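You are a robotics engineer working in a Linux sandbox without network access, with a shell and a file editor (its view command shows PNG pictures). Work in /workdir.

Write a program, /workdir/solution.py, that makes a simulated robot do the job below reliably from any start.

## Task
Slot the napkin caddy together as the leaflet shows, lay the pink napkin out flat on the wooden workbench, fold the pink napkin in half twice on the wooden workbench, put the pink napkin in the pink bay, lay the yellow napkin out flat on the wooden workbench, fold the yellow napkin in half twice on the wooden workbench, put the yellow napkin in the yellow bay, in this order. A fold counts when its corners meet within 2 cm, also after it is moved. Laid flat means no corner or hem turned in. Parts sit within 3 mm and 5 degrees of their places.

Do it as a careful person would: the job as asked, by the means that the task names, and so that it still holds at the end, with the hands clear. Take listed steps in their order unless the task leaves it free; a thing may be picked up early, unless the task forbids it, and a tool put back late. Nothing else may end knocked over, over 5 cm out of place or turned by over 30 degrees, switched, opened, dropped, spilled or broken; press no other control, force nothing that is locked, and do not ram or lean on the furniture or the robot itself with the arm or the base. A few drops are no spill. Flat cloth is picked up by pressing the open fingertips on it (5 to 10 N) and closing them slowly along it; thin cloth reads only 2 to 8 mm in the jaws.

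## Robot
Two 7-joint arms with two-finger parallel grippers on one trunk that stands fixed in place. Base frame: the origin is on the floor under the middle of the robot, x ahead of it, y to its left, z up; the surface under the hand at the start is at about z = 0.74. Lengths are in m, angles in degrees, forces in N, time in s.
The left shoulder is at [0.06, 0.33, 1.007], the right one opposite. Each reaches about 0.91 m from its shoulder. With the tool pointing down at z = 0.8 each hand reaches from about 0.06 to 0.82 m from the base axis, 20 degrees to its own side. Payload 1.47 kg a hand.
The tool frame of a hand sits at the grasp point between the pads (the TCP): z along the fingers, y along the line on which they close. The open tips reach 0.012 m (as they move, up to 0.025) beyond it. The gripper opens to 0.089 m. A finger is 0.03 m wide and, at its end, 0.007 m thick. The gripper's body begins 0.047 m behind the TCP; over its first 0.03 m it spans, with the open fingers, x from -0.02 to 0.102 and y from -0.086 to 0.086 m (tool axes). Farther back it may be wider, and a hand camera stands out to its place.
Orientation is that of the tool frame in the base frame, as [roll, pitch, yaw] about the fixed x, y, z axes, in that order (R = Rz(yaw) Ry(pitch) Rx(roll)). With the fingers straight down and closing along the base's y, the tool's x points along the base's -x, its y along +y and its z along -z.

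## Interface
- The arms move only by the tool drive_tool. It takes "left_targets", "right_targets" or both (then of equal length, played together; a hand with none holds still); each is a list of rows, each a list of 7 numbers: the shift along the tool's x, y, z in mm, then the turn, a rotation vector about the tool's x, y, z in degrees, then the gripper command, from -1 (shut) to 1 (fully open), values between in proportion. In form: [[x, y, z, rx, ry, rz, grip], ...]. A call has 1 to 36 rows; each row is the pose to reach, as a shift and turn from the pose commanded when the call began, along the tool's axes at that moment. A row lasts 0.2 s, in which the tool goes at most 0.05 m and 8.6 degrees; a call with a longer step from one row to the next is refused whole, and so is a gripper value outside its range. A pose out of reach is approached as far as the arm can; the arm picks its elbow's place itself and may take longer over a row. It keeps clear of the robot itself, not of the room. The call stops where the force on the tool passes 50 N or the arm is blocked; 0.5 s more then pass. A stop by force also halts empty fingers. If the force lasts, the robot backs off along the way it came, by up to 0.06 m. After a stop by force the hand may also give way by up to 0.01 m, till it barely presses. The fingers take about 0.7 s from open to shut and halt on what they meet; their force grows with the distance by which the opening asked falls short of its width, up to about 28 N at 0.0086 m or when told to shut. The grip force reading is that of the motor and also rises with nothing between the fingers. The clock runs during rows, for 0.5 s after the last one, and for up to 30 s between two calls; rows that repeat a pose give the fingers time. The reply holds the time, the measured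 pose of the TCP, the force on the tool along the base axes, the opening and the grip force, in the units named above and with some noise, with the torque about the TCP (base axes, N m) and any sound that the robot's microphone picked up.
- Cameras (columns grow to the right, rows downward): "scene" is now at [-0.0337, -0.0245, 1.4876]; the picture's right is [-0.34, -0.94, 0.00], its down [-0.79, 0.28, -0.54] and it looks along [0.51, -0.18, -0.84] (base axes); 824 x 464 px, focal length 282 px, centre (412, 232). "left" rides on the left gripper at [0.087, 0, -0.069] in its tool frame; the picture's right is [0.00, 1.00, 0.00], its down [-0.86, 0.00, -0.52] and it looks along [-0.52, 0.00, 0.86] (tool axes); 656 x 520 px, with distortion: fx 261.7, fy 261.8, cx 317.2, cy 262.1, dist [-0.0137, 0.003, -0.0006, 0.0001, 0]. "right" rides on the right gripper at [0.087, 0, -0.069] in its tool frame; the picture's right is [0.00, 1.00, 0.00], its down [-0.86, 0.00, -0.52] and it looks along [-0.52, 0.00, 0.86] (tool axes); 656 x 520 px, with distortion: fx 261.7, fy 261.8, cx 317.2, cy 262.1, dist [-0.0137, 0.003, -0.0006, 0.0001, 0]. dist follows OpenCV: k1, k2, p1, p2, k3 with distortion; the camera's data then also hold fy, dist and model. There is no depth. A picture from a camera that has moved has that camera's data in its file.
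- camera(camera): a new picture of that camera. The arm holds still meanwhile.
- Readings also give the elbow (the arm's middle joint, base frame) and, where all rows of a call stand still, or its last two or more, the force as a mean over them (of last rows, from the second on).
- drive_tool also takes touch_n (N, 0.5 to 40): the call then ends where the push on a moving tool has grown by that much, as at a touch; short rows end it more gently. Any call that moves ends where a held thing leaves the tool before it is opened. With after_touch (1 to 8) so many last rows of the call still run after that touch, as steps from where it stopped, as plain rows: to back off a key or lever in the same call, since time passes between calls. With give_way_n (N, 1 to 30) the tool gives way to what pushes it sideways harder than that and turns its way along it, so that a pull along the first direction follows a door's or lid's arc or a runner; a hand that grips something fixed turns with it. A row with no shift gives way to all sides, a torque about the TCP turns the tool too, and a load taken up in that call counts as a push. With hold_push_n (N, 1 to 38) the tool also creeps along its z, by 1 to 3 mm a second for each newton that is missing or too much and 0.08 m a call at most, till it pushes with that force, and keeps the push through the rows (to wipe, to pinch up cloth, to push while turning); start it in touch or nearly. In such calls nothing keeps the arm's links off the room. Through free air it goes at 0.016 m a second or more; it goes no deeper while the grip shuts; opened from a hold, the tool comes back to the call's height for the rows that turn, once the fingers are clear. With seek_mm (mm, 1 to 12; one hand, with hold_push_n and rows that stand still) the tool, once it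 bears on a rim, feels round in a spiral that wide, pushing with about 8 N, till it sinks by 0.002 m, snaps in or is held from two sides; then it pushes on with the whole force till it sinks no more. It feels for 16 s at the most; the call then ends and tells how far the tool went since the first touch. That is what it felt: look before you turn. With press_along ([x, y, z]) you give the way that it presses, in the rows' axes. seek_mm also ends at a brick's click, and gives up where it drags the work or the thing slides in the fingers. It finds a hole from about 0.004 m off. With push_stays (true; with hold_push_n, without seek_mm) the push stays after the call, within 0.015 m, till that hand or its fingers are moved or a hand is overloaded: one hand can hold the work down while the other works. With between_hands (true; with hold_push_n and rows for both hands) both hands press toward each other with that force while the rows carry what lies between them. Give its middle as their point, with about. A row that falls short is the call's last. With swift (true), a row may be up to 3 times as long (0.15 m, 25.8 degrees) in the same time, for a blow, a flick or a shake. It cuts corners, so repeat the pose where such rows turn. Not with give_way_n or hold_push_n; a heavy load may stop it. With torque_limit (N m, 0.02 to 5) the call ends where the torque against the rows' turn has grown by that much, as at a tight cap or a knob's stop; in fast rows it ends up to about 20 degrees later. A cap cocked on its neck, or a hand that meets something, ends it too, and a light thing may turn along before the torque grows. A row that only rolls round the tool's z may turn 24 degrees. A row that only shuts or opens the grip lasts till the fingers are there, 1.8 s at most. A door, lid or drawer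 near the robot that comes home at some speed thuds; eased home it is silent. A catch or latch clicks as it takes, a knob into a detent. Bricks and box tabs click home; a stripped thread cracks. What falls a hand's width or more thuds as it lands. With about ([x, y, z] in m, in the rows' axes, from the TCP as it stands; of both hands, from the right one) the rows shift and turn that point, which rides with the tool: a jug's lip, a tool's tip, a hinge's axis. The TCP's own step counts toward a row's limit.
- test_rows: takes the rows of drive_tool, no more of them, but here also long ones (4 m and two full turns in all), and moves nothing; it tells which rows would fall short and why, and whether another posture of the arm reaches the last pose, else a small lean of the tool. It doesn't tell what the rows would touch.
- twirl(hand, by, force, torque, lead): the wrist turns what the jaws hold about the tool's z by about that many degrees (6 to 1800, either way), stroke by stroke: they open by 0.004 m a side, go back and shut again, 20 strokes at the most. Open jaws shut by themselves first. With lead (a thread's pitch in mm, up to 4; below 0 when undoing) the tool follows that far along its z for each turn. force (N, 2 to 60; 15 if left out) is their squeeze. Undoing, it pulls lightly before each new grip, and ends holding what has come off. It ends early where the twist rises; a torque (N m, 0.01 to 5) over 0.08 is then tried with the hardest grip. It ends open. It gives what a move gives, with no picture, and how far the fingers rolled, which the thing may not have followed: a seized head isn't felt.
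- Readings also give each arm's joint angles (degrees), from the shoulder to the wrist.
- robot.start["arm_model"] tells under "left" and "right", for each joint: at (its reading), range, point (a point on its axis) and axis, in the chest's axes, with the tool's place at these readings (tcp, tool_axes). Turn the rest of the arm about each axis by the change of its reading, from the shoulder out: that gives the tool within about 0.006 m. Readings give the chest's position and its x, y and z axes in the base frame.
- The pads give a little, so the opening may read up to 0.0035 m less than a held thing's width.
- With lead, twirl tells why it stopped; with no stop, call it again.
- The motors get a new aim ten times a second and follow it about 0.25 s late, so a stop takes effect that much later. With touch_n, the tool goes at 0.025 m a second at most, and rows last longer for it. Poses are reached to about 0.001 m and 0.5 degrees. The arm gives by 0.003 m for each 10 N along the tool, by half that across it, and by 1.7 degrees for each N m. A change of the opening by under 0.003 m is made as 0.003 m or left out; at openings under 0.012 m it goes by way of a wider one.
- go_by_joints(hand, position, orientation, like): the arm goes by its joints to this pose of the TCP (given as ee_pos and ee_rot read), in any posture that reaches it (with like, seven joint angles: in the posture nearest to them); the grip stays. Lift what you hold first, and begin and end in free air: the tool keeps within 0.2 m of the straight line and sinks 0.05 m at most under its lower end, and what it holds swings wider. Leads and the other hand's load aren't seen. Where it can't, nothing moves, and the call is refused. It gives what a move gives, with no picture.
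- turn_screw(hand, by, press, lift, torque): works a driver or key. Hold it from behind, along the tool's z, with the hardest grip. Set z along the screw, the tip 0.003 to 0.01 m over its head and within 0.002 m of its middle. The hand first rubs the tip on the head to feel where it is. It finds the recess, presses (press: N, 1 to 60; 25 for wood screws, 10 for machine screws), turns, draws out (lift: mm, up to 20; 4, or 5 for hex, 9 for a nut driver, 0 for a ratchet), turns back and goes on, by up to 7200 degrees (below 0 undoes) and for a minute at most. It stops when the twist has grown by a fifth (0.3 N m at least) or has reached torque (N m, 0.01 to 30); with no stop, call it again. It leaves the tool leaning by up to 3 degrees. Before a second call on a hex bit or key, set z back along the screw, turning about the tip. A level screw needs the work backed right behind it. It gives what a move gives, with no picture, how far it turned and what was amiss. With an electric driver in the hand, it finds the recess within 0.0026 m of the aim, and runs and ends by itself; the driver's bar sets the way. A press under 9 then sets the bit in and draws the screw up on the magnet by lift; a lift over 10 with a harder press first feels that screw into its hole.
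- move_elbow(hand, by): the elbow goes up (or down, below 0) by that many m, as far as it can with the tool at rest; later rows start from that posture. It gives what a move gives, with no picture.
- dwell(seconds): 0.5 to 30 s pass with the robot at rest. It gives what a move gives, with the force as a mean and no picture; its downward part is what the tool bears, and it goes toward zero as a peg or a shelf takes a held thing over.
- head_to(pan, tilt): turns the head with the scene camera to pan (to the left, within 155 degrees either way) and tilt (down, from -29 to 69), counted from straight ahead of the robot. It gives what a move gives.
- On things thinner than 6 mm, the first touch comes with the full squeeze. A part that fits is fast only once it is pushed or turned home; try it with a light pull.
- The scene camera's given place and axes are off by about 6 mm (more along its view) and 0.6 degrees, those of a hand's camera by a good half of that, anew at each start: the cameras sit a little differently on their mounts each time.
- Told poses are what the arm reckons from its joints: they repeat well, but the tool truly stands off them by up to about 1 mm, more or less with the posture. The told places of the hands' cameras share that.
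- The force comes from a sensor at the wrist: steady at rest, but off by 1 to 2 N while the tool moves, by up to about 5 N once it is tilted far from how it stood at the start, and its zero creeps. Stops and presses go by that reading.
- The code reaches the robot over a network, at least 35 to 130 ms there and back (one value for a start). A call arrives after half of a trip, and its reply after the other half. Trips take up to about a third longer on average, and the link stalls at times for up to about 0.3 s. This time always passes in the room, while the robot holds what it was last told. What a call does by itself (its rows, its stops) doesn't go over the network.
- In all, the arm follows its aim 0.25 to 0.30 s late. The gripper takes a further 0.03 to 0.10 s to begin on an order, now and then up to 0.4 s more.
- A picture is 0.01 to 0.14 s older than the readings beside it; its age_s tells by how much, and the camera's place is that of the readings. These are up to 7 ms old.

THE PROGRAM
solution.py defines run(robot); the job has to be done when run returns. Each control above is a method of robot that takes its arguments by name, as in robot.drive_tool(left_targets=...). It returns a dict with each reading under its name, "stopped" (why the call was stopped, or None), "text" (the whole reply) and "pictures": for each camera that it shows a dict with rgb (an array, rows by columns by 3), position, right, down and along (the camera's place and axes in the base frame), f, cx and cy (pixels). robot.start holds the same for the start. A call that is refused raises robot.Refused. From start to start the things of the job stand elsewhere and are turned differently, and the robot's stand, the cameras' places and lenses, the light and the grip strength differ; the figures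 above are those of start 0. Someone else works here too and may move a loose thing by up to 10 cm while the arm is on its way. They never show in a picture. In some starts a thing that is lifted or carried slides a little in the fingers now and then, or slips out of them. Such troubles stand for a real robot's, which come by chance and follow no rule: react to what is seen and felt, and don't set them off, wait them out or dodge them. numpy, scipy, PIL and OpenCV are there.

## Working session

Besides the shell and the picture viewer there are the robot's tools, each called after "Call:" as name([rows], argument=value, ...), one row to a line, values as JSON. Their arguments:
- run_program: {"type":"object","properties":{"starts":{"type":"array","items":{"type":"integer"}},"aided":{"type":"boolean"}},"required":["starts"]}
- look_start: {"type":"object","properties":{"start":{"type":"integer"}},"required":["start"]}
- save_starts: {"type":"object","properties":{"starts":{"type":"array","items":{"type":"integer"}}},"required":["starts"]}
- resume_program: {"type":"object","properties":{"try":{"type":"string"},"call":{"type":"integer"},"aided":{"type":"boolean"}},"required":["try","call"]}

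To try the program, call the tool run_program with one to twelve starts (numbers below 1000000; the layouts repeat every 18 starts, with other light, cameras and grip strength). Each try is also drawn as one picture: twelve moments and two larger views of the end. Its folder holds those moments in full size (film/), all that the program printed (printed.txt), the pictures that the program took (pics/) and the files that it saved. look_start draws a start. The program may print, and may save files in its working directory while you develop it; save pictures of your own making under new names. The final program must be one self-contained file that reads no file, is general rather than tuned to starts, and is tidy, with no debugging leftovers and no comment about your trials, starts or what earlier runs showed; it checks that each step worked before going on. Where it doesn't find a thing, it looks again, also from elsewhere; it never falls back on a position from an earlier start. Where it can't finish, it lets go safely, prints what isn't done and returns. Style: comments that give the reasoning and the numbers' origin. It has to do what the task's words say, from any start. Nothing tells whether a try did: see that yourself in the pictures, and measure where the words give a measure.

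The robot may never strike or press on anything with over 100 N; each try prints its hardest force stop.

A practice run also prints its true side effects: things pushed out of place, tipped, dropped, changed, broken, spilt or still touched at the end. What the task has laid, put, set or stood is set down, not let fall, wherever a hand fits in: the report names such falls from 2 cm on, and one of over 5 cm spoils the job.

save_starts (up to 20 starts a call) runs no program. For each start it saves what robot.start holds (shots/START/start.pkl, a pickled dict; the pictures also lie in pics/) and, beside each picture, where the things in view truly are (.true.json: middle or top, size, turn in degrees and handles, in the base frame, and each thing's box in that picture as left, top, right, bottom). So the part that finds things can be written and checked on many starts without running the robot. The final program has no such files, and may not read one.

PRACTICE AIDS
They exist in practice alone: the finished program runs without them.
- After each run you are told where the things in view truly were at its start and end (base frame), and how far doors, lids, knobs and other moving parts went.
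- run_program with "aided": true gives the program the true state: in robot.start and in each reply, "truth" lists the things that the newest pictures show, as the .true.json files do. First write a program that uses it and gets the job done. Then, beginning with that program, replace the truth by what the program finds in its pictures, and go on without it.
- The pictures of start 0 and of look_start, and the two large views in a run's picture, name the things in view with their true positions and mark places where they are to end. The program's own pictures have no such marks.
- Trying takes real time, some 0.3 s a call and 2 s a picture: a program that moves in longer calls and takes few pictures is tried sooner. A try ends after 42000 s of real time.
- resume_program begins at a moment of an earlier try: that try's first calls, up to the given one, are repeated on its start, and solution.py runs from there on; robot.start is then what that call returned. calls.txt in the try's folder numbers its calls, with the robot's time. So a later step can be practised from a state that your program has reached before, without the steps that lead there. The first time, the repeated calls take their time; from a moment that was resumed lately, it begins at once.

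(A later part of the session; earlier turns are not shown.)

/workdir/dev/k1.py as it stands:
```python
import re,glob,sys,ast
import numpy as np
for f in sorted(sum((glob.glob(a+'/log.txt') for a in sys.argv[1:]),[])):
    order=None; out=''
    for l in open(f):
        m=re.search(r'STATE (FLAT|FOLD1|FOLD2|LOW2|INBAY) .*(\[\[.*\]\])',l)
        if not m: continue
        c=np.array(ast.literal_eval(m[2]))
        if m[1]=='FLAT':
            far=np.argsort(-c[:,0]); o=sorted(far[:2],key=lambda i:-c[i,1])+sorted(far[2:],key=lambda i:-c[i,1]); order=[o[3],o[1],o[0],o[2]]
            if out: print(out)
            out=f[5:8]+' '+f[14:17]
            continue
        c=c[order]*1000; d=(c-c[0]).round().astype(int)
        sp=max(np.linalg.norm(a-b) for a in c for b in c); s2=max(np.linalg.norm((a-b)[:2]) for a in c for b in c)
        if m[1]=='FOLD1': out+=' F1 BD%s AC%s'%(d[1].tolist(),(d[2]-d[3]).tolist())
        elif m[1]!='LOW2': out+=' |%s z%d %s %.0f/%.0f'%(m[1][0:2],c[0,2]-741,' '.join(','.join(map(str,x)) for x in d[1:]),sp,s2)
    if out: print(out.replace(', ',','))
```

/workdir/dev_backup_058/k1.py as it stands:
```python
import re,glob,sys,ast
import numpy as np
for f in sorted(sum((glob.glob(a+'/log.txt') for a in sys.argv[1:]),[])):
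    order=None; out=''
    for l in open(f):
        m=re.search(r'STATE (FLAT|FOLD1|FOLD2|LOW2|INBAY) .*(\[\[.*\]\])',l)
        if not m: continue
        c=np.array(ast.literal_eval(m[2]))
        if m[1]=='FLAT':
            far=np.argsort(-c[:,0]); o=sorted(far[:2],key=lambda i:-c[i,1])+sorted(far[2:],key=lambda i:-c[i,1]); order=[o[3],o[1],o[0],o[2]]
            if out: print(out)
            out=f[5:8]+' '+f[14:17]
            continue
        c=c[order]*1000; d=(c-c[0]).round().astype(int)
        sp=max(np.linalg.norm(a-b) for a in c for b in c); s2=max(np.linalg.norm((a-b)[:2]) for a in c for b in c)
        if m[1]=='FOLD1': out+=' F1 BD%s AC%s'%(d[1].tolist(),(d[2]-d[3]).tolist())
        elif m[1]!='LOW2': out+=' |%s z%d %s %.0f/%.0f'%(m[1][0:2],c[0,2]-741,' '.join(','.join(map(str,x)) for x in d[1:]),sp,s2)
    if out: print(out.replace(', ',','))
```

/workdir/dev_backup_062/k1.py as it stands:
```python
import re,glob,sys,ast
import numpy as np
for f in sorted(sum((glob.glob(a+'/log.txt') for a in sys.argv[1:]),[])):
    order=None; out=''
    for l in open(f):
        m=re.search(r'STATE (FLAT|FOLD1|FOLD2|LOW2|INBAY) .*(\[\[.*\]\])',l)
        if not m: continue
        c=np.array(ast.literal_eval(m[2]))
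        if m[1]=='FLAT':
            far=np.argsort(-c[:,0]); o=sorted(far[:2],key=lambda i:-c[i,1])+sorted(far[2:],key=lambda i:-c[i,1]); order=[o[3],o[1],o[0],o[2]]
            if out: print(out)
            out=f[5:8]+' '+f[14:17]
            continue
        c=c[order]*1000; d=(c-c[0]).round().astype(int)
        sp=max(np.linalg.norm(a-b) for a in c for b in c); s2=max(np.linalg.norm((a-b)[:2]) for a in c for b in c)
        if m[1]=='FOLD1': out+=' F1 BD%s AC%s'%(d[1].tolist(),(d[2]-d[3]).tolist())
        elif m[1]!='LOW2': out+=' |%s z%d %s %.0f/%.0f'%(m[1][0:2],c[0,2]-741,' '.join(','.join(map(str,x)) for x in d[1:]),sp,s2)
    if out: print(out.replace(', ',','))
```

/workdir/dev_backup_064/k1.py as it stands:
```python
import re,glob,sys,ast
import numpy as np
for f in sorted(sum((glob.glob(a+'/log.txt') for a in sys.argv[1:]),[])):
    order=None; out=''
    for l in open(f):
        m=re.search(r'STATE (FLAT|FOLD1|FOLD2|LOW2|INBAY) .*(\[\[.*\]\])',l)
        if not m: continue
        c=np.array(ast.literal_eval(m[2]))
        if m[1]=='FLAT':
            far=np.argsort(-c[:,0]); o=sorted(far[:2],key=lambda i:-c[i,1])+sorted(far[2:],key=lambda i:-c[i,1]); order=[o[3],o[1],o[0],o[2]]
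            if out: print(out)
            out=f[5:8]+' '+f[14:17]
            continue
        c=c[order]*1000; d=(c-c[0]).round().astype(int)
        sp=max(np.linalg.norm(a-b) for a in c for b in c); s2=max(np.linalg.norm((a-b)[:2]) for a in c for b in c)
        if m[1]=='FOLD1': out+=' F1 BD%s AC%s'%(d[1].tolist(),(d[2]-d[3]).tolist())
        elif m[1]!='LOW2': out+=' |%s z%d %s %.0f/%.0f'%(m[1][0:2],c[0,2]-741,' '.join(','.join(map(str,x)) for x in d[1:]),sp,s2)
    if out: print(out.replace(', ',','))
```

Call:
run_program(starts=[180,181,182,183,184,185,186,187,188,189,190,191], aided=true)

```text
start 180: the program ran to its end; ended at 2626 s after 1423 calls; force stops 0; side effects: none; picture: runs/064_start180/film.png
truly, at the start (base frame, m): caddy side middle [0.473, -0.596, 0.762], turned -88.0 degrees; caddy side middle [0.471, -0.546, 0.762], turned 92.0 degrees; caddy end board middle [0.615, -0.133, 0.776], turned -97.0 degrees; caddy end board middle [0.674, -0.14, 0.776], turned -97.0 degrees; caddy divider middle [0.734, -0.148, 0.796], turned -97.0 degrees; pink napkin middle [0.434, 0.223, 0.755], its own corners [[0.406, 0.239, 0.749], [0.371, 0.152, 0.75], [0.509, 0.192, 0.741], [0.485, 0.332, 0.719]], 32% lying open; wooden workbench top [0.648, -0.46, 0.74], turned -90.0 degrees; pink bay top [0.389, -0.39, 0.748], turned -90.0 degrees; yellow napkin middle [0.672, 0.172, 0.76], its own corners [[0.677, 0.279, 0.743], [0.652, 0.215, 0.741], [0.625, 0.058, 0.741], [0.714, 0.199, 0.767]], 20% lying open; yellow bay top [0.556, -0.39, 0.748], turned -90.0 degrees; napkin caddy middle [0.473, -0.39, 0.756], turned -90.0 degrees; narrow tray middle [0.472, -0.571, 0.747], turned -88.0 degrees; board tray middle [0.674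, -0.14, 0.751], turned -97.0 degrees
truly, at the end (base frame, m): caddy side middle [0.474, -0.477, 0.764], turned -90.0 degrees; caddy side middle [0.474, -0.303, 0.764], turned 90.0 degrees; caddy end board middle [0.64, -0.39, 0.778], turned -90.0 degrees; caddy end board middle [0.306, -0.39, 0.778], turned -90.0 degrees; caddy divider middle [0.474, -0.39, 0.798], turned -90.0 degrees; pink napkin middle [0.395, -0.035, 0.742], its own corners [[0.271, -0.163, 0.741], [0.521, -0.159, 0.749], [0.515, 0.092, 0.75], [0.27, 0.089, 0.748]], 97% lying open; wooden workbench top [0.648, -0.46, 0.74], turned -90.0 degrees; pink bay top [0.39, -0.39, 0.748], turned -90.0 degrees; yellow napkin middle [0.672, 0.172, 0.76], its own corners [[0.677, 0.279, 0.743], [0.652, 0.215, 0.741], [0.625, 0.058, 0.741], [0.714, 0.199, 0.767]], 20% lying open; yellow bay top [0.557, -0.39, 0.748], turned -90.0 degrees; narrow tray middle [0.472, -0.571, 0.747], turned -88.0 degrees; napkin caddy middle [0.473, -0.39, 0.756], turned -90.0 degrees
Not done: lay out, fold and put away the pink napkin; lay out, fold and put away the yellow napkin (dev time limit).

start 181: the program ran to its end; ended at 2651 s after 1417 calls; force stops 0; side effects: none; picture: runs/064_start181/film.png
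truly, at the start (base frame, m): caddy side middle [0.487, -0.492, 0.762], turned -94.0 degrees; caddy side middle [0.49, -0.442, 0.762], turned 86.0 degrees; caddy end board middle [0.581, -0.057, 0.776], turned -91.0 degrees; caddy end board middle [0.641, -0.058, 0.776], turned -91.0 degrees; caddy divider middle [0.701, -0.06, 0.796], turned -91.0 degrees; pink napkin middle [0.404, 0.218, 0.755], its own corners [[0.386, 0.216, 0.741], [0.377, 0.146, 0.746], [0.484, 0.205, 0.741], [0.42, 0.342, 0.741]], 36% lying open; wooden workbench top [0.648, -0.36, 0.74], turned -90.0 degrees; pink bay top [0.389, -0.29, 0.748], turned -90.0 degrees; yellow napkin middle [0.616, 0.237, 0.751], its own corners [[0.705, 0.324, 0.758], [0.649, 0.292, 0.741], [0.525, 0.172, 0.741], [0.525, 0.289, 0.741]], 35% lying open; yellow bay top [0.556, -0.29, 0.748], turned -90.0 degrees; napkin caddy middle [0.473, -0.29, 0.756], turned -90.0 degrees; board tray middle [0.641, -0.058, 0.751], turned -91.0 degrees; narrow tray middle [0.488, -0.467, 0.747], turned -94.0 degrees
truly, at the end (base frame, m): caddy side middle [0.474, -0.377, 0.764], turned -90.0 degrees; caddy side middle [0.474, -0.203, 0.764], turned 90.0 degrees; caddy end board middle [0.306, -0.292, 0.778], turned -90.0 degrees; caddy end board middle [0.64, -0.289, 0.778], turned -90.0 degrees; caddy divider middle [0.474, -0.291, 0.798], turned -90.0 degrees; pink napkin middle [0.392, -0.291, 0.751], its own corners [[0.453, -0.351, 0.751], [0.457, -0.348, 0.75], [0.458, -0.349, 0.749], [0.447, -0.342, 0.764]], 26% lying open; wooden workbench top [0.648, -0.36, 0.74], turned -90.0 degrees; pink bay top [0.39, -0.29, 0.748], turned -90.0 degrees; yellow napkin middle [0.395, 0.06, 0.742], its own corners [[0.523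, -0.06, 0.741], [0.277, -0.069, 0.751], [0.264, 0.181, 0.741], [0.516, 0.187, 0.741]], 98% lying open; yellow bay top [0.557, -0.29, 0.748], turned -90.0 degrees; narrow tray middle [0.488, -0.467, 0.747], turned -94.0 degrees; napkin caddy middle [0.473, -0.29, 0.756], turned -90.0 degrees
Not done: lay out, fold and put away the yellow napkin (dev time limit).

start 182: the program ran to its end; ended at 2441 s after 1359 calls; force stops 0; side effects: none; picture: runs/064_start182/film.png
truly, at the start (base frame, m): caddy side middle [0.497, -0.35, 0.762], turned -92.0 degrees; caddy side middle [0.498, -0.3, 0.762], turned 88.0 degrees; caddy end board middle [0.596, 0.091, 0.776], turned -96.0 degrees; caddy end board middle [0.655, 0.085, 0.776], turned -96.0 degrees; caddy divider middle [0.715, 0.079, 0.796], turned -96.0 degrees; pink napkin middle [0.417, 0.412, 0.76], its own corners [[0.404, 0.396, 0.748], [0.34, 0.343, 0.742], [0.463, 0.373, 0.741], [0.469, 0.506, 0.741]], 25% lying open; wooden workbench top [0.648, -0.21, 0.74], turned -90.0 degrees; pink bay top [0.39, -0.14, 0.748], turned -90.0 degrees; yellow napkin middle [0.631, 0.355, 0.757], its own corners [[0.664, 0.46, 0.754], [0.644, 0.395, 0.741], [0.56, 0.294, 0.741], [0.672, 0.395, 0.759]], 21% lying open; yellow bay top [0.557, -0.14, 0.748], turned -90.0 degrees; napkin caddy middle [0.473, -0.14, 0.756], turned -90.0 degrees; narrow tray middle [0.498, -0.325, 0.747], turned -92.0 degrees; board tray middle [0.655, 0.085, 0.751], turned -96.0 degrees
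truly, at the end (base frame, m): caddy side middle [0.474, -0.227, 0.764], turned -90.0 degrees; caddy side middle [0.474, -0.053, 0.764], turned 90.0 degrees; caddy end board middle [0.307, -0.141, 0.778], turned -90.0 degrees; caddy end board middle [0.641, -0.139, 0.778], turned -90.0 degrees; caddy divider middle [0.474, -0.14, 0.798], turned -90.0 degrees; pink napkin middle [0.398, -0.142, 0.752], its own corners [[0.452, -0.206, 0.754], [0.462, -0.2, 0.75], [0.463, -0.201, 0.749], [0.448, -0.203, 0.754]], 27% lying open; wooden workbench top [0.648, -0.21, 0.74], turned -90.0 degrees; pink bay top [0.39, -0.14, 0.748], turned -90.0 degrees; yellow napkin middle [0.553, -0.139, 0.751], its own corners [[0.493, -0.077, 0.75], [0.497, -0.081, 0.748], [0.495, -0.076, 0.753], [0.496, -0.074, 0.752]], 27% lying open; yellow bay top [0.557, -0.14, 0.748], turned -90.0 degrees; narrow tray middle [0.498, -0.325, 0.747], turned -92.0 degrees

start 183: the program ran to its end; ended at 1743 s after 983 calls; force stops 0; side effects: none; picture: runs/064_start183/film.png
truly, at the start (base frame, m): caddy side middle [0.553, -0.348, 0.762], turned -88.0 degrees; caddy side middle [0.551, -0.298, 0.762], turned 92.0 degrees; caddy end board middle [0.615, 0.111, 0.776], turned -90.0 degrees; caddy end board middle [0.675, 0.111, 0.776], turned -90.0 degrees; caddy divider middle [0.735, 0.111, 0.796], turned -90.0 degrees; pink napkin middle [0.47, 0.436, 0.76], its own corners [[0.451, 0.489, 0.741], [0.429, 0.393, 0.74], [0.532, 0.409, 0.741], [0.48, 0.537, 0.741]], 24% lying open; wooden workbench top [0.698, -0.21, 0.74], turned -90.0 degrees; pink bay top [0.439, -0.14, 0.748], turned -90.0 degrees; yellow napkin middle [0.668, 0.355, 0.759], its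 own corners [[0.716, 0.447, 0.756], [0.672, 0.395, 0.741], [0.582, 0.295, 0.741], [0.718, 0.369, 0.773]], 21% lying open; yellow bay top [0.606, -0.14, 0.748], turned -90.0 degrees; napkin caddy middle [0.523, -0.14, 0.756], turned -90.0 degrees; board tray middle [0.675, 0.111, 0.751], turned -90.0 degrees
truly, at the end (base frame, m): caddy side middle [0.524, -0.227, 0.764], turned -90.0 degrees; caddy side middle [0.524, -0.053, 0.764], turned 90.0 degrees; caddy end board middle [0.357, -0.141, 0.778], turned -90.0 degrees; caddy end board middle [0.691, -0.139, 0.778], turned -90.0 degrees; caddy divider middle [0.524, -0.14, 0.798], turned -90.0 degrees; pink napkin middle [0.444, -0.139, 0.752], its own corners [[0.507, -0.197, 0.75], [0.5, -0.205, 0.75], [0.5, -0.203, 0.758], [0.507, -0.196, 0.749]], 27% lying open; wooden workbench top [0.698, -0.21, 0.74], turned -90.0 degrees; pink bay top [0.44, -0.14, 0.748], turned -90.0 degrees; yellow napkin middle [0.603, -0.137, 0.752], its own corners [[0.542, -0.079, 0.749], [0.549, -0.081, 0.748], [0.547, -0.075, 0.76], [0.541, -0.074, 0.754]], 27% lying open; narrow tray middle [0.552, -0.323, 0.747], turned -88.0 degrees

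start 184: the program ran to its end; ended at 2663 s after 1425 calls; force stops 0; side effects: none; picture: runs/064_start184/film.png
truly, at the start (base frame, m): caddy side middle [0.495, -0.489, 0.762], turned -97.0 degrees; caddy side middle [0.502, -0.439, 0.762], turned 83.0 degrees; caddy end board middle [0.591, -0.038, 0.776], turned -85.0 degrees; caddy end board middle [0.651, -0.032, 0.776], turned -85.0 degrees; caddy divider middle [0.71, -0.027, 0.796], turned -85.0 degrees; pink napkin middle [0.421, 0.315, 0.758], its own corners [[0.392, 0.321, 0.741], [0.388, 0.233, 0.744], [0.475, 0.303, 0.741], [0.46, 0.403, 0.741]], 28% lying open; wooden workbench top [0.648, -0.36, 0.74], turned -90.0 degrees; pink bay top [0.454, -0.252, 0.748], turned -92.0 degrees; yellow napkin middle [0.653, 0.235, 0.754], its own corners [[0.739, 0.311, 0.742], [0.675, 0.286, 0.74], [0.562, 0.127, 0.743], [0.654, 0.273, 0.741]], 31% lying open; yellow bay top [0.621, -0.258, 0.748], turned -92.0 degrees; napkin caddy middle [0.538, -0.255, 0.756], turned -92.0 degrees; narrow tray middle [0.498, -0.464, 0.747], turned -97.0 degrees; board tray middle [0.651, -0.032, 0.751], turned -85.0 degrees
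truly, at the end (base frame, m): caddy side middle [0.536, -0.342, 0.764], turned -92.0 degrees; caddy side middle [0.542, -0.168, 0.764], turned 88.0 degrees; caddy end board middle [0.372, -0.251, 0.778], turned -92.0 degrees; caddy end board middle [0.705, -0.26, 0.778], turned -92.0 degrees; caddy divider middle [0.538, -0.255, 0.798], turned -92.0 degrees; pink napkin middle [0.453, -0.258, 0.751], its own corners [[0.51, -0.319, 0.755], [0.51, -0.32, 0.755], [0.512, -0.32, 0.749], [0.515, -0.316, 0.749]], 25% lying open; pink bay top [0.455, -0.252, 0.748], turned -92.0 degrees; yellow napkin middle [0.393, 0.122, 0.741], its own corners [[0.266, 0.246, 0.743], [0.514, 0.252, 0.751], [0.524, -0.003, 0.741], [0.269, -0.002, 0.741]], 98% lying open; narrow tray middle [0.498, -0.465, 0.747], turned -97.0 degrees
Not done: lay out, fold and put away the yellow napkin (dev time limit).

start 185: the program ran to its end; ended at 1717 s after 979 calls; force stops 0; side effects: none; picture: runs/064_start185/film.png
truly, at the start (base frame, m): caddy side middle [0.487, -0.5, 0.762], turned -88.0 degrees; caddy side middle [0.485, -0.45, 0.762], turned 92.0 degrees; caddy end board middle [0.557, -0.024, 0.776], turned -93.0 degrees; caddy end board middle [0.617, -0.027, 0.776], turned -93.0 degrees; caddy divider middle [0.677, -0.03, 0.796], turned -93.0 degrees; pink napkin middle [0.395, 0.307, 0.758], its own corners [[0.366, 0.32, 0.741], [0.319, 0.258, 0.742], [0.416, 0.245, 0.741], [0.452, 0.415, 0.741]], 30% lying open; wooden workbench top [0.648, -0.36, 0.74], turned -90.0 degrees; pink bay top [0.389, -0.29, 0.748], turned -90.0 degrees; yellow napkin middle [0.672, 0.199, 0.758], its own corners [[0.726, 0.293, 0.757], [0.683, 0.24, 0.74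], [0.576, 0.145, 0.741], [0.718, 0.195, 0.762]], 23% lying open; yellow bay top [0.556, -0.29, 0.748], turned -90.0 degrees; napkin caddy middle [0.473, -0.29, 0.756], turned -90.0 degrees; narrow tray middle [0.486, -0.475, 0.747], turned -88.0 degrees; board tray middle [0.617, -0.027, 0.751], turned -93.0 degrees; leaflet middle [0.864, -0.022, 0.873], turned -90.0 degrees
truly, at the end (base frame, m): caddy side middle [0.474, -0.377, 0.764], turned -90.0 degrees; caddy side middle [0.474, -0.203, 0.764], turned 90.0 degrees; caddy end board middle [0.307, -0.292, 0.778], turned -90.0 degrees; caddy end board middle [0.641, -0.289, 0.778], turned -90.0 degrees; caddy divider middle [0.474, -0.289, 0.798], turned -90.0 degrees; pink napkin middle [0.392, -0.293, 0.752], its own corners [[0.454, -0.352, 0.752], [0.444, -0.354, 0.753], [0.458, -0.349, 0.749], [0.456, -0.351, 0.749]], 26% lying open; wooden workbench top [0.648, -0.36, 0.74], turned -90.0 degrees; pink bay top [0.39, -0.291, 0.748], turned -90.0 degrees; yellow napkin middle [0.557, -0.28, 0.752], its own corners [[0.497, -0.219, 0.749], [0.502, -0.223, 0.748], [0.494, -0.222, 0.755], [0.496, -0.218, 0.755]], 26% lying open; yellow bay top [0.557, -0.29, 0.748], turned -90.0 degrees; narrow tray middle [0.486, -0.475, 0.747], turned -88.0 degrees; napkin caddy middle [0.474, -0.29, 0.756], turned -90.0 degrees

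start 186: the program ran to its end; ended at 2355 s after 1327 calls; force stops 1, the hardest at 50 N; side effects: none; picture: runs/064_start186/film.png
truly, at the start (base frame, m): caddy side middle [0.48, -0.504, 0.762], turned -81.0 degrees; caddy side middle [0.472, -0.454, 0.762], turned 99.0 degrees; caddy end board middle [0.598, -0.053, 0.776], turned -76.0 degrees; caddy end board middle [0.656, -0.038, 0.776], turned -76.0 degrees; caddy divider middle [0.714, -0.023, 0.796], turned -76.0 degrees; pink napkin middle [0.404, 0.313, 0.758], its own corners [[0.383, 0.335, 0.741], [0.336, 0.262, 0.744], [0.456, 0.229, 0.741], [0.469, 0.423, 0.738]], 35% lying open; wooden workbench top [0.648, -0.36, 0.74], turned -90.0 degrees; pink bay top [0.389, -0.29, 0.748], turned -90.0 degrees; yellow napkin middle [0.631, 0.215, 0.756], its own corners [[0.659, 0.316, 0.742], [0.635, 0.251, 0.741], [0.581, 0.11, 0.741], [0.583, 0.24, 0.744]], 26% lying open; yellow bay top [0.556, -0.29, 0.748], turned -90.0 degrees; napkin caddy middle [0.473, -0.29, 0.756], turned -90.0 degrees; board tray middle [0.656, -0.038, 0.751], turned -76.0 degrees; narrow tray middle [0.476, -0.479, 0.747], turned -81.0 degrees
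truly, at the end (base frame, m): caddy side middle [0.474, -0.377, 0.764], turned -90.0 degrees; caddy side middle [0.474, -0.203, 0.764], turned 90.0 degrees; caddy end board middle [0.307, -0.291, 0.778], turned -90.0 degrees; caddy end board middle [0.641, -0.29, 0.778], turned -90.0 degrees; caddy divider middle [0.474, -0.29, 0.798], turned -90.0 degrees; pink napkin middle [0.394, -0.292, 0.752], its own corners [[0.456, -0.354, 0.749], [0.444, -0.353, 0.757], [0.449, -0.357, 0.757], [0.446, -0.359, 0.749]], 26% lying open; wooden workbench top [0.648, -0.36, 0.74], turned -90.0 degrees; pink bay top [0.39, -0.29, 0.748], turned -90.0 degrees; yellow napkin middle [0.555, -0.29, 0.751], its own corners [[0.492, -0.235, 0.749], [0.504, -0.226, 0.756], [0.495, -0.224, 0.754], [0.494, -0.23, 0.753]], 26% lying open; yellow bay top [0.557, -0.29, 0.748], turned -90.0 degrees; narrow tray middle [0.476, -0.479, 0.747], turned -81.0 degrees; napkin caddy middle [0.474, -0.29, 0.756], turned -90.0 degrees

start 187: the program ran to its end; ended at 1771 s after 980 calls; force stops 0; side effects: none; picture: runs/064_start187/film.png
truly, at the start (base frame, m): caddy side middle [0.512, -0.466, 0.762], turned -80.0 degrees; caddy side middle [0.504, -0.417, 0.762], turned 100.0 degrees; caddy end board middle [0.614, 0.0, 0.776], turned -82.0 degrees; caddy end board middle [0.673, 0.009, 0.776], turned -82.0 degrees; caddy divider middle [0.733, 0.018, 0.796], turned -82.0 degrees; pink napkin middle [0.356, 0.361, 0.758], its own corners [[0.328, 0.359, 0.741], [0.326, 0.279, 0.742], [0.413, 0.398, 0.74], [0.335, 0.44, 0.741]], 26% lying open; wooden workbench top [0.648, -0.31, 0.74], turned -90.0 degrees; pink bay top [0.389, -0.24, 0.748], turned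 -90.0 degrees; yellow napkin middle [0.626, 0.293, 0.754], its own corners [[0.63, 0.404, 0.741], [0.603, 0.331, 0.741], [0.621, 0.192, 0.741], [0.606, 0.198, 0.757]], 28% lying open; yellow bay top [0.556, -0.24, 0.748], turned -90.0 degrees; napkin caddy middle [0.473, -0.24, 0.756], turned -90.0 degrees; narrow tray middle [0.508, -0.442, 0.747], turned -80.0 degrees; board tray middle [0.673, 0.009, 0.751], turned -82.0 degrees
truly, at the end (base frame, m): caddy side middle [0.474, -0.328, 0.764], turned -90.0 degrees; caddy side middle [0.473, -0.154, 0.764], turned 90.0 degrees; caddy end board middle [0.306, -0.242, 0.778], turned -90.0 degrees; caddy end board middle [0.64, -0.24, 0.778], turned -90.0 degrees; caddy divider middle [0.473, -0.241, 0.798], turned -90.0 degrees; pink napkin middle [0.39, -0.242, 0.752], its own corners [[0.454, -0.302, 0.754], [0.442, -0.306, 0.757], [0.441, -0.304, 0.763], [0.455, -0.3, 0.749]], 27% lying open; wooden workbench top [0.648, -0.31, 0.74], turned -90.0 degrees; pink bay top [0.39, -0.241, 0.748], turned -90.0 degrees; yellow napkin middle [0.553, -0.237, 0.751], its own corners [[0.489, -0.177, 0.749], [0.492, -0.181, 0.749], [0.495, -0.174, 0.753], [0.492, -0.175, 0.753]], 27% lying open; yellow bay top [0.557, -0.24, 0.748], turned -90.0 degrees; narrow tray middle [0.508, -0.441, 0.747], turned -80.0 degrees; napkin caddy middle [0.473, -0.241, 0.756], turned -90.0 degrees

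start 188: the program ran to its end; ended at 1363 s after 804 calls; force stops 0; side effects: none; picture: runs/064_start188/film.png
truly, at the start (base frame, m): caddy side middle [0.443, -0.466, 0.762], turned -78.0 degrees; caddy side middle [0.433, -0.417, 0.762], turned 102.0 degrees; caddy end board middle [0.518, 0.023, 0.776], turned -87.0 degrees; caddy end board middle [0.578, 0.026, 0.776], turned -87.0 degrees; caddy divider middle [0.638, 0.029, 0.796], turned -87.0 degrees; pink napkin middle [0.339, 0.346, 0.754], its own corners [[0.312, 0.355, 0.741], [0.309, 0.287, 0.741], [0.407, 0.301, 0.741], [0.34, 0.477, 0.731]], 35% lying open; wooden workbench top [0.598, -0.31, 0.74], turned -90.0 degrees; pink bay top [0.315, -0.21, 0.748], turned -95.0 degrees; yellow napkin middle [0.577, 0.254, 0.753], its own corners [[0.659, 0.335, 0.749], [0.598, 0.313, 0.741], [0.474, 0.14, 0.742], [0.606, 0.238, 0.751]], 26% lying open; yellow bay top [0.481, -0.224, 0.748], turned -95.0 degrees; board tray middle [0.578, 0.026, 0.751], turned -87.0 degrees; napkin caddy middle [0.398, -0.217, 0.756], turned -95.0 degrees; narrow tray middle [0.438, -0.442, 0.747], turned -78.0 degrees; leaflet middle [0.82, -0.124, 0.873], turned -93.0 degrees
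truly, at the end (base frame, m): caddy side middle [0.391, -0.304, 0.764], turned -95.0 degrees; caddy side middle [0.405, -0.131, 0.764], turned 85.0 degrees; caddy end board middle [0.232, -0.205, 0.778], turned -95.0 degrees; caddy end board middle [0.565, -0.231, 0.778], turned -95.0 degrees; caddy divider middle [0.398, -0.217, 0.798], turned -95.0 degrees; pink napkin middle [0.321, -0.22, 0.751], its own corners [[0.379, -0.288, 0.749], [0.372, -0.284, 0.751], [0.37, -0.285, 0.751], [0.382, -0.28, 0.749]], 28% lying open; pink bay top [0.314, -0.21, 0.748], turned -95.0 degrees; yellow napkin middle [0.477, -0.225, 0.751], its own corners [[0.421, -0.161, 0.754], [0.421, -0.157, 0.75], [0.421, -0.159, 0.749], [0.428, -0.162, 0.756]], 27% lying open; yellow bay top [0.481, -0.225, 0.748], turned -95.0 degrees; narrow tray middle [0.438, -0.443, 0.747], turned -78.0 degrees; napkin caddy middle [0.398, -0.218, 0.756], turned -95.0 degrees

start 189: the program ran to its end; ended at 1116 s after 655 calls; force stops 0; side effects: none; picture: runs/064_start189/film.png
truly, at the start (base frame, m): caddy side middle [0.468, -0.451, 0.762], turned -93.0 degrees; caddy side middle [0.471, -0.401, 0.762], turned 87.0 degrees; caddy end board middle [0.564, -0.002, 0.776], turned -86.0 degrees; caddy end board middle [0.623, 0.002, 0.776], turned -86.0 degrees; caddy divider middle [0.683, 0.005, 0.796], turned -86.0 degrees; pink napkin middle [0.346, 0.275, 0.758], its own corners [[0.335, 0.306, 0.741], [0.301, 0.245, 0.743], [0.395, 0.231, 0.741], [0.406, 0.343, 0.741]], 25% lying open; wooden workbench top [0.598, -0.31, 0.74], turned -90.0 degrees; pink bay top [0.471, -0.232, 0.748], turned -88.0 degrees; yellow napkin middle [0.566, 0.237, 0.751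], its own corners [[0.641, 0.334, 0.742], [0.584, 0.298, 0.741], [0.451, 0.143, 0.741], [0.645, 0.198, 0.742]], 34% lying open; yellow bay top [0.637, -0.224, 0.748], turned -88.0 degrees; napkin caddy middle [0.554, -0.228, 0.756], turned -88.0 degrees; narrow tray middle [0.469, -0.426, 0.747], turned -93.0 degrees; board tray middle [0.623, 0.002, 0.751], turned -86.0 degrees
truly, at the end (base frame, m): caddy side middle [0.559, -0.315, 0.764], turned -87.0 degrees; caddy side middle [0.552, -0.141, 0.764], turned 93.0 degrees; caddy end board middle [0.388, -0.237, 0.778], turned -87.0 degrees; caddy end board middle [0.722, -0.22, 0.778], turned -87.0 degrees; caddy divider middle [0.555, -0.229, 0.798], turned -87.0 degrees; pink napkin middle [0.475, -0.234, 0.752], its own corners [[0.544, -0.289, 0.75], [0.534, -0.296, 0.749], [0.538, -0.292, 0.751], [0.534, -0.288, 0.754]], 27% lying open; pink bay top [0.472, -0.232, 0.748], turned -87.0 degrees; yellow napkin middle [0.634, -0.224, 0.751], its own corners [[0.571, -0.167, 0.755], [0.575, -0.174, 0.755], [0.567, -0.167, 0.75], [0.568, -0.168, 0.751]], 27% lying open; narrow tray middle [0.469, -0.427, 0.747], turned -93.0 degrees

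start 190: the program ran to its end; ended at 1527 s after 878 calls; force stops 0; side effects: none; picture: runs/064_start190/film.png
truly, at the start (base frame, m): caddy side middle [0.426, -0.446, 0.762], turned -88.0 degrees; caddy side middle [0.425, -0.396, 0.762], turned 92.0 degrees; caddy end board middle [0.55, 0.02, 0.776], turned -109.0 degrees; caddy end board middle [0.607, 0.0, 0.776], turned -109.0 degrees; caddy divider middle [0.663, -0.02, 0.796], turned -109.0 degrees; pink napkin middle [0.345, 0.291, 0.758], its own corners [[0.329, 0.295, 0.741], [0.32, 0.224, 0.741], [0.42, 0.267, 0.74], [0.342, 0.423, 0.741]], 35% lying open; wooden workbench top [0.598, -0.31, 0.74], turned -90.0 degrees; pink bay top [0.339, -0.24, 0.748], turned -90.0 degrees; yellow napkin middle [0.61, 0.263, 0.756], its own corners [[0.662, 0.373, 0.759], [0.615, 0.306, 0.741], [0.519, 0.169, 0.741], [0.662, 0.263, 0.754]], 25% lying open; yellow bay top [0.506, -0.24, 0.748], turned -90.0 degrees; napkin caddy middle [0.423, -0.24, 0.756], turned -90.0 degrees; board tray middle [0.607, 0.0, 0.751], turned -109.0 degrees; narrow tray middle [0.426, -0.421, 0.747], turned -88.0 degrees
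truly, at the end (base frame, m): caddy side middle [0.424, -0.331, 0.764], turned -89.0 degrees; caddy side middle [0.423, -0.157, 0.764], turned 91.0 degrees; caddy end board middle [0.257, -0.247, 0.778], turned -90.0 degrees; caddy end board middle [0.59, -0.242, 0.778], turned -89.0 degrees; caddy divider middle [0.423, -0.243, 0.798], turned -89.0 degrees; pink napkin middle [0.347, -0.248, 0.752], its own corners [[0.403, -0.301, 0.767], [0.411, -0.304, 0.752], [0.406, -0.312, 0.754], [0.406, -0.308, 0.754]], 26% lying open; wooden workbench top [0.598, -0.31, 0.74], turned -90.0 degrees; pink bay top [0.34, -0.245, 0.748], turned -89.0 degrees; yellow napkin middle [0.505, -0.242, 0.751], its own corners [[0.444, -0.186, 0.749], [0.445, -0.185, 0.751], [0.442, -0.18, 0.749], [0.442, -0.186, 0.749]], 25% lying open; yellow bay top [0.507, -0.243, 0.748], turned -89.0 degrees; narrow tray middle [0.426, -0.422, 0.747], turned -88.0 degrees; napkin caddy middle [0.423, -0.244, 0.756], turned -89.0 degrees

start 191: the program ran to its end; ended at 2613 s after 1472 calls; force stops 0; side effects: none; picture: runs/064_start191/film.png
truly, at the start (base frame, m): caddy side middle [0.468, -0.49, 0.762], turned -90.0 degrees; caddy side middle [0.468, -0.44, 0.762], turned 90.0 degrees; caddy end board middle [0.571, -0.029, 0.776], turned -89.0 degrees; caddy end board middle [0.631, -0.028, 0.776], turned -89.0 degrees; caddy divider middle [0.691, -0.028, 0.796], turned -89.0 degrees; pink napkin middle [0.283, 0.268, 0.763], its own corners [[0.307, 0.266, 0.751], [0.271, 0.194, 0.745], [0.341, 0.222, 0.741], [0.336, 0.329, 0.741]], 21% lying open; wooden workbench top [0.598, -0.36, 0.74], turned -90.0 degrees; pink bay top [0.482, -0.282,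 0.748], turned 93.0 degrees; yellow napkin middle [0.485, 0.229, 0.752], its own corners [[0.556, 0.327, 0.752], [0.521, 0.268, 0.741], [0.389, 0.121, 0.741], [0.485, 0.282, 0.756]], 30% lying open; yellow bay top [0.316, -0.29, 0.748], turned 93.0 degrees; napkin caddy middle [0.399, -0.286, 0.756], turned 93.0 degrees; board tray middle [0.631, -0.028, 0.751], turned -89.0 degrees; narrow tray middle [0.468, -0.465, 0.747], turned -90.0 degrees
truly, at the end (base frame, m): caddy side middle [0.404, -0.373, 0.764], turned -87.0 degrees; caddy side middle [0.395, -0.199, 0.764], turned 93.0 degrees; caddy end board middle [0.566, -0.277, 0.778], turned -87.0 degrees; caddy end board middle [0.233, -0.296, 0.778], turned -87.0 degrees; caddy divider middle [0.4, -0.287, 0.798], turned -87.0 degrees; pink napkin middle [0.328, 0.239, 0.743], its own corners [[0.268, 0.18, 0.748], [0.269, 0.185, 0.749], [0.269, 0.177, 0.741], [0.267, 0.178, 0.741]], 26% lying open; pink bay top [0.483, -0.282, 0.748], turned 93.0 degrees; yellow napkin middle [0.562, 0.231, 0.749], its own corners [[0.526, 0.352, 0.757], [0.542, 0.287, 0.741], [0.595, 0.093, 0.741], [0.523, 0.244, 0.741]], 29% lying open; yellow bay top [0.316, -0.29, 0.748], turned 93.0 degrees; narrow tray middle [0.468, -0.465, 0.747], turned -90.0 degrees; napkin caddy middle [0.399, -0.286, 0.756], turned 93.0 degrees
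Not done: lay out, fold and put away the pink napkin; lay out, fold and put away the yellow napkin (dev time limit).
```

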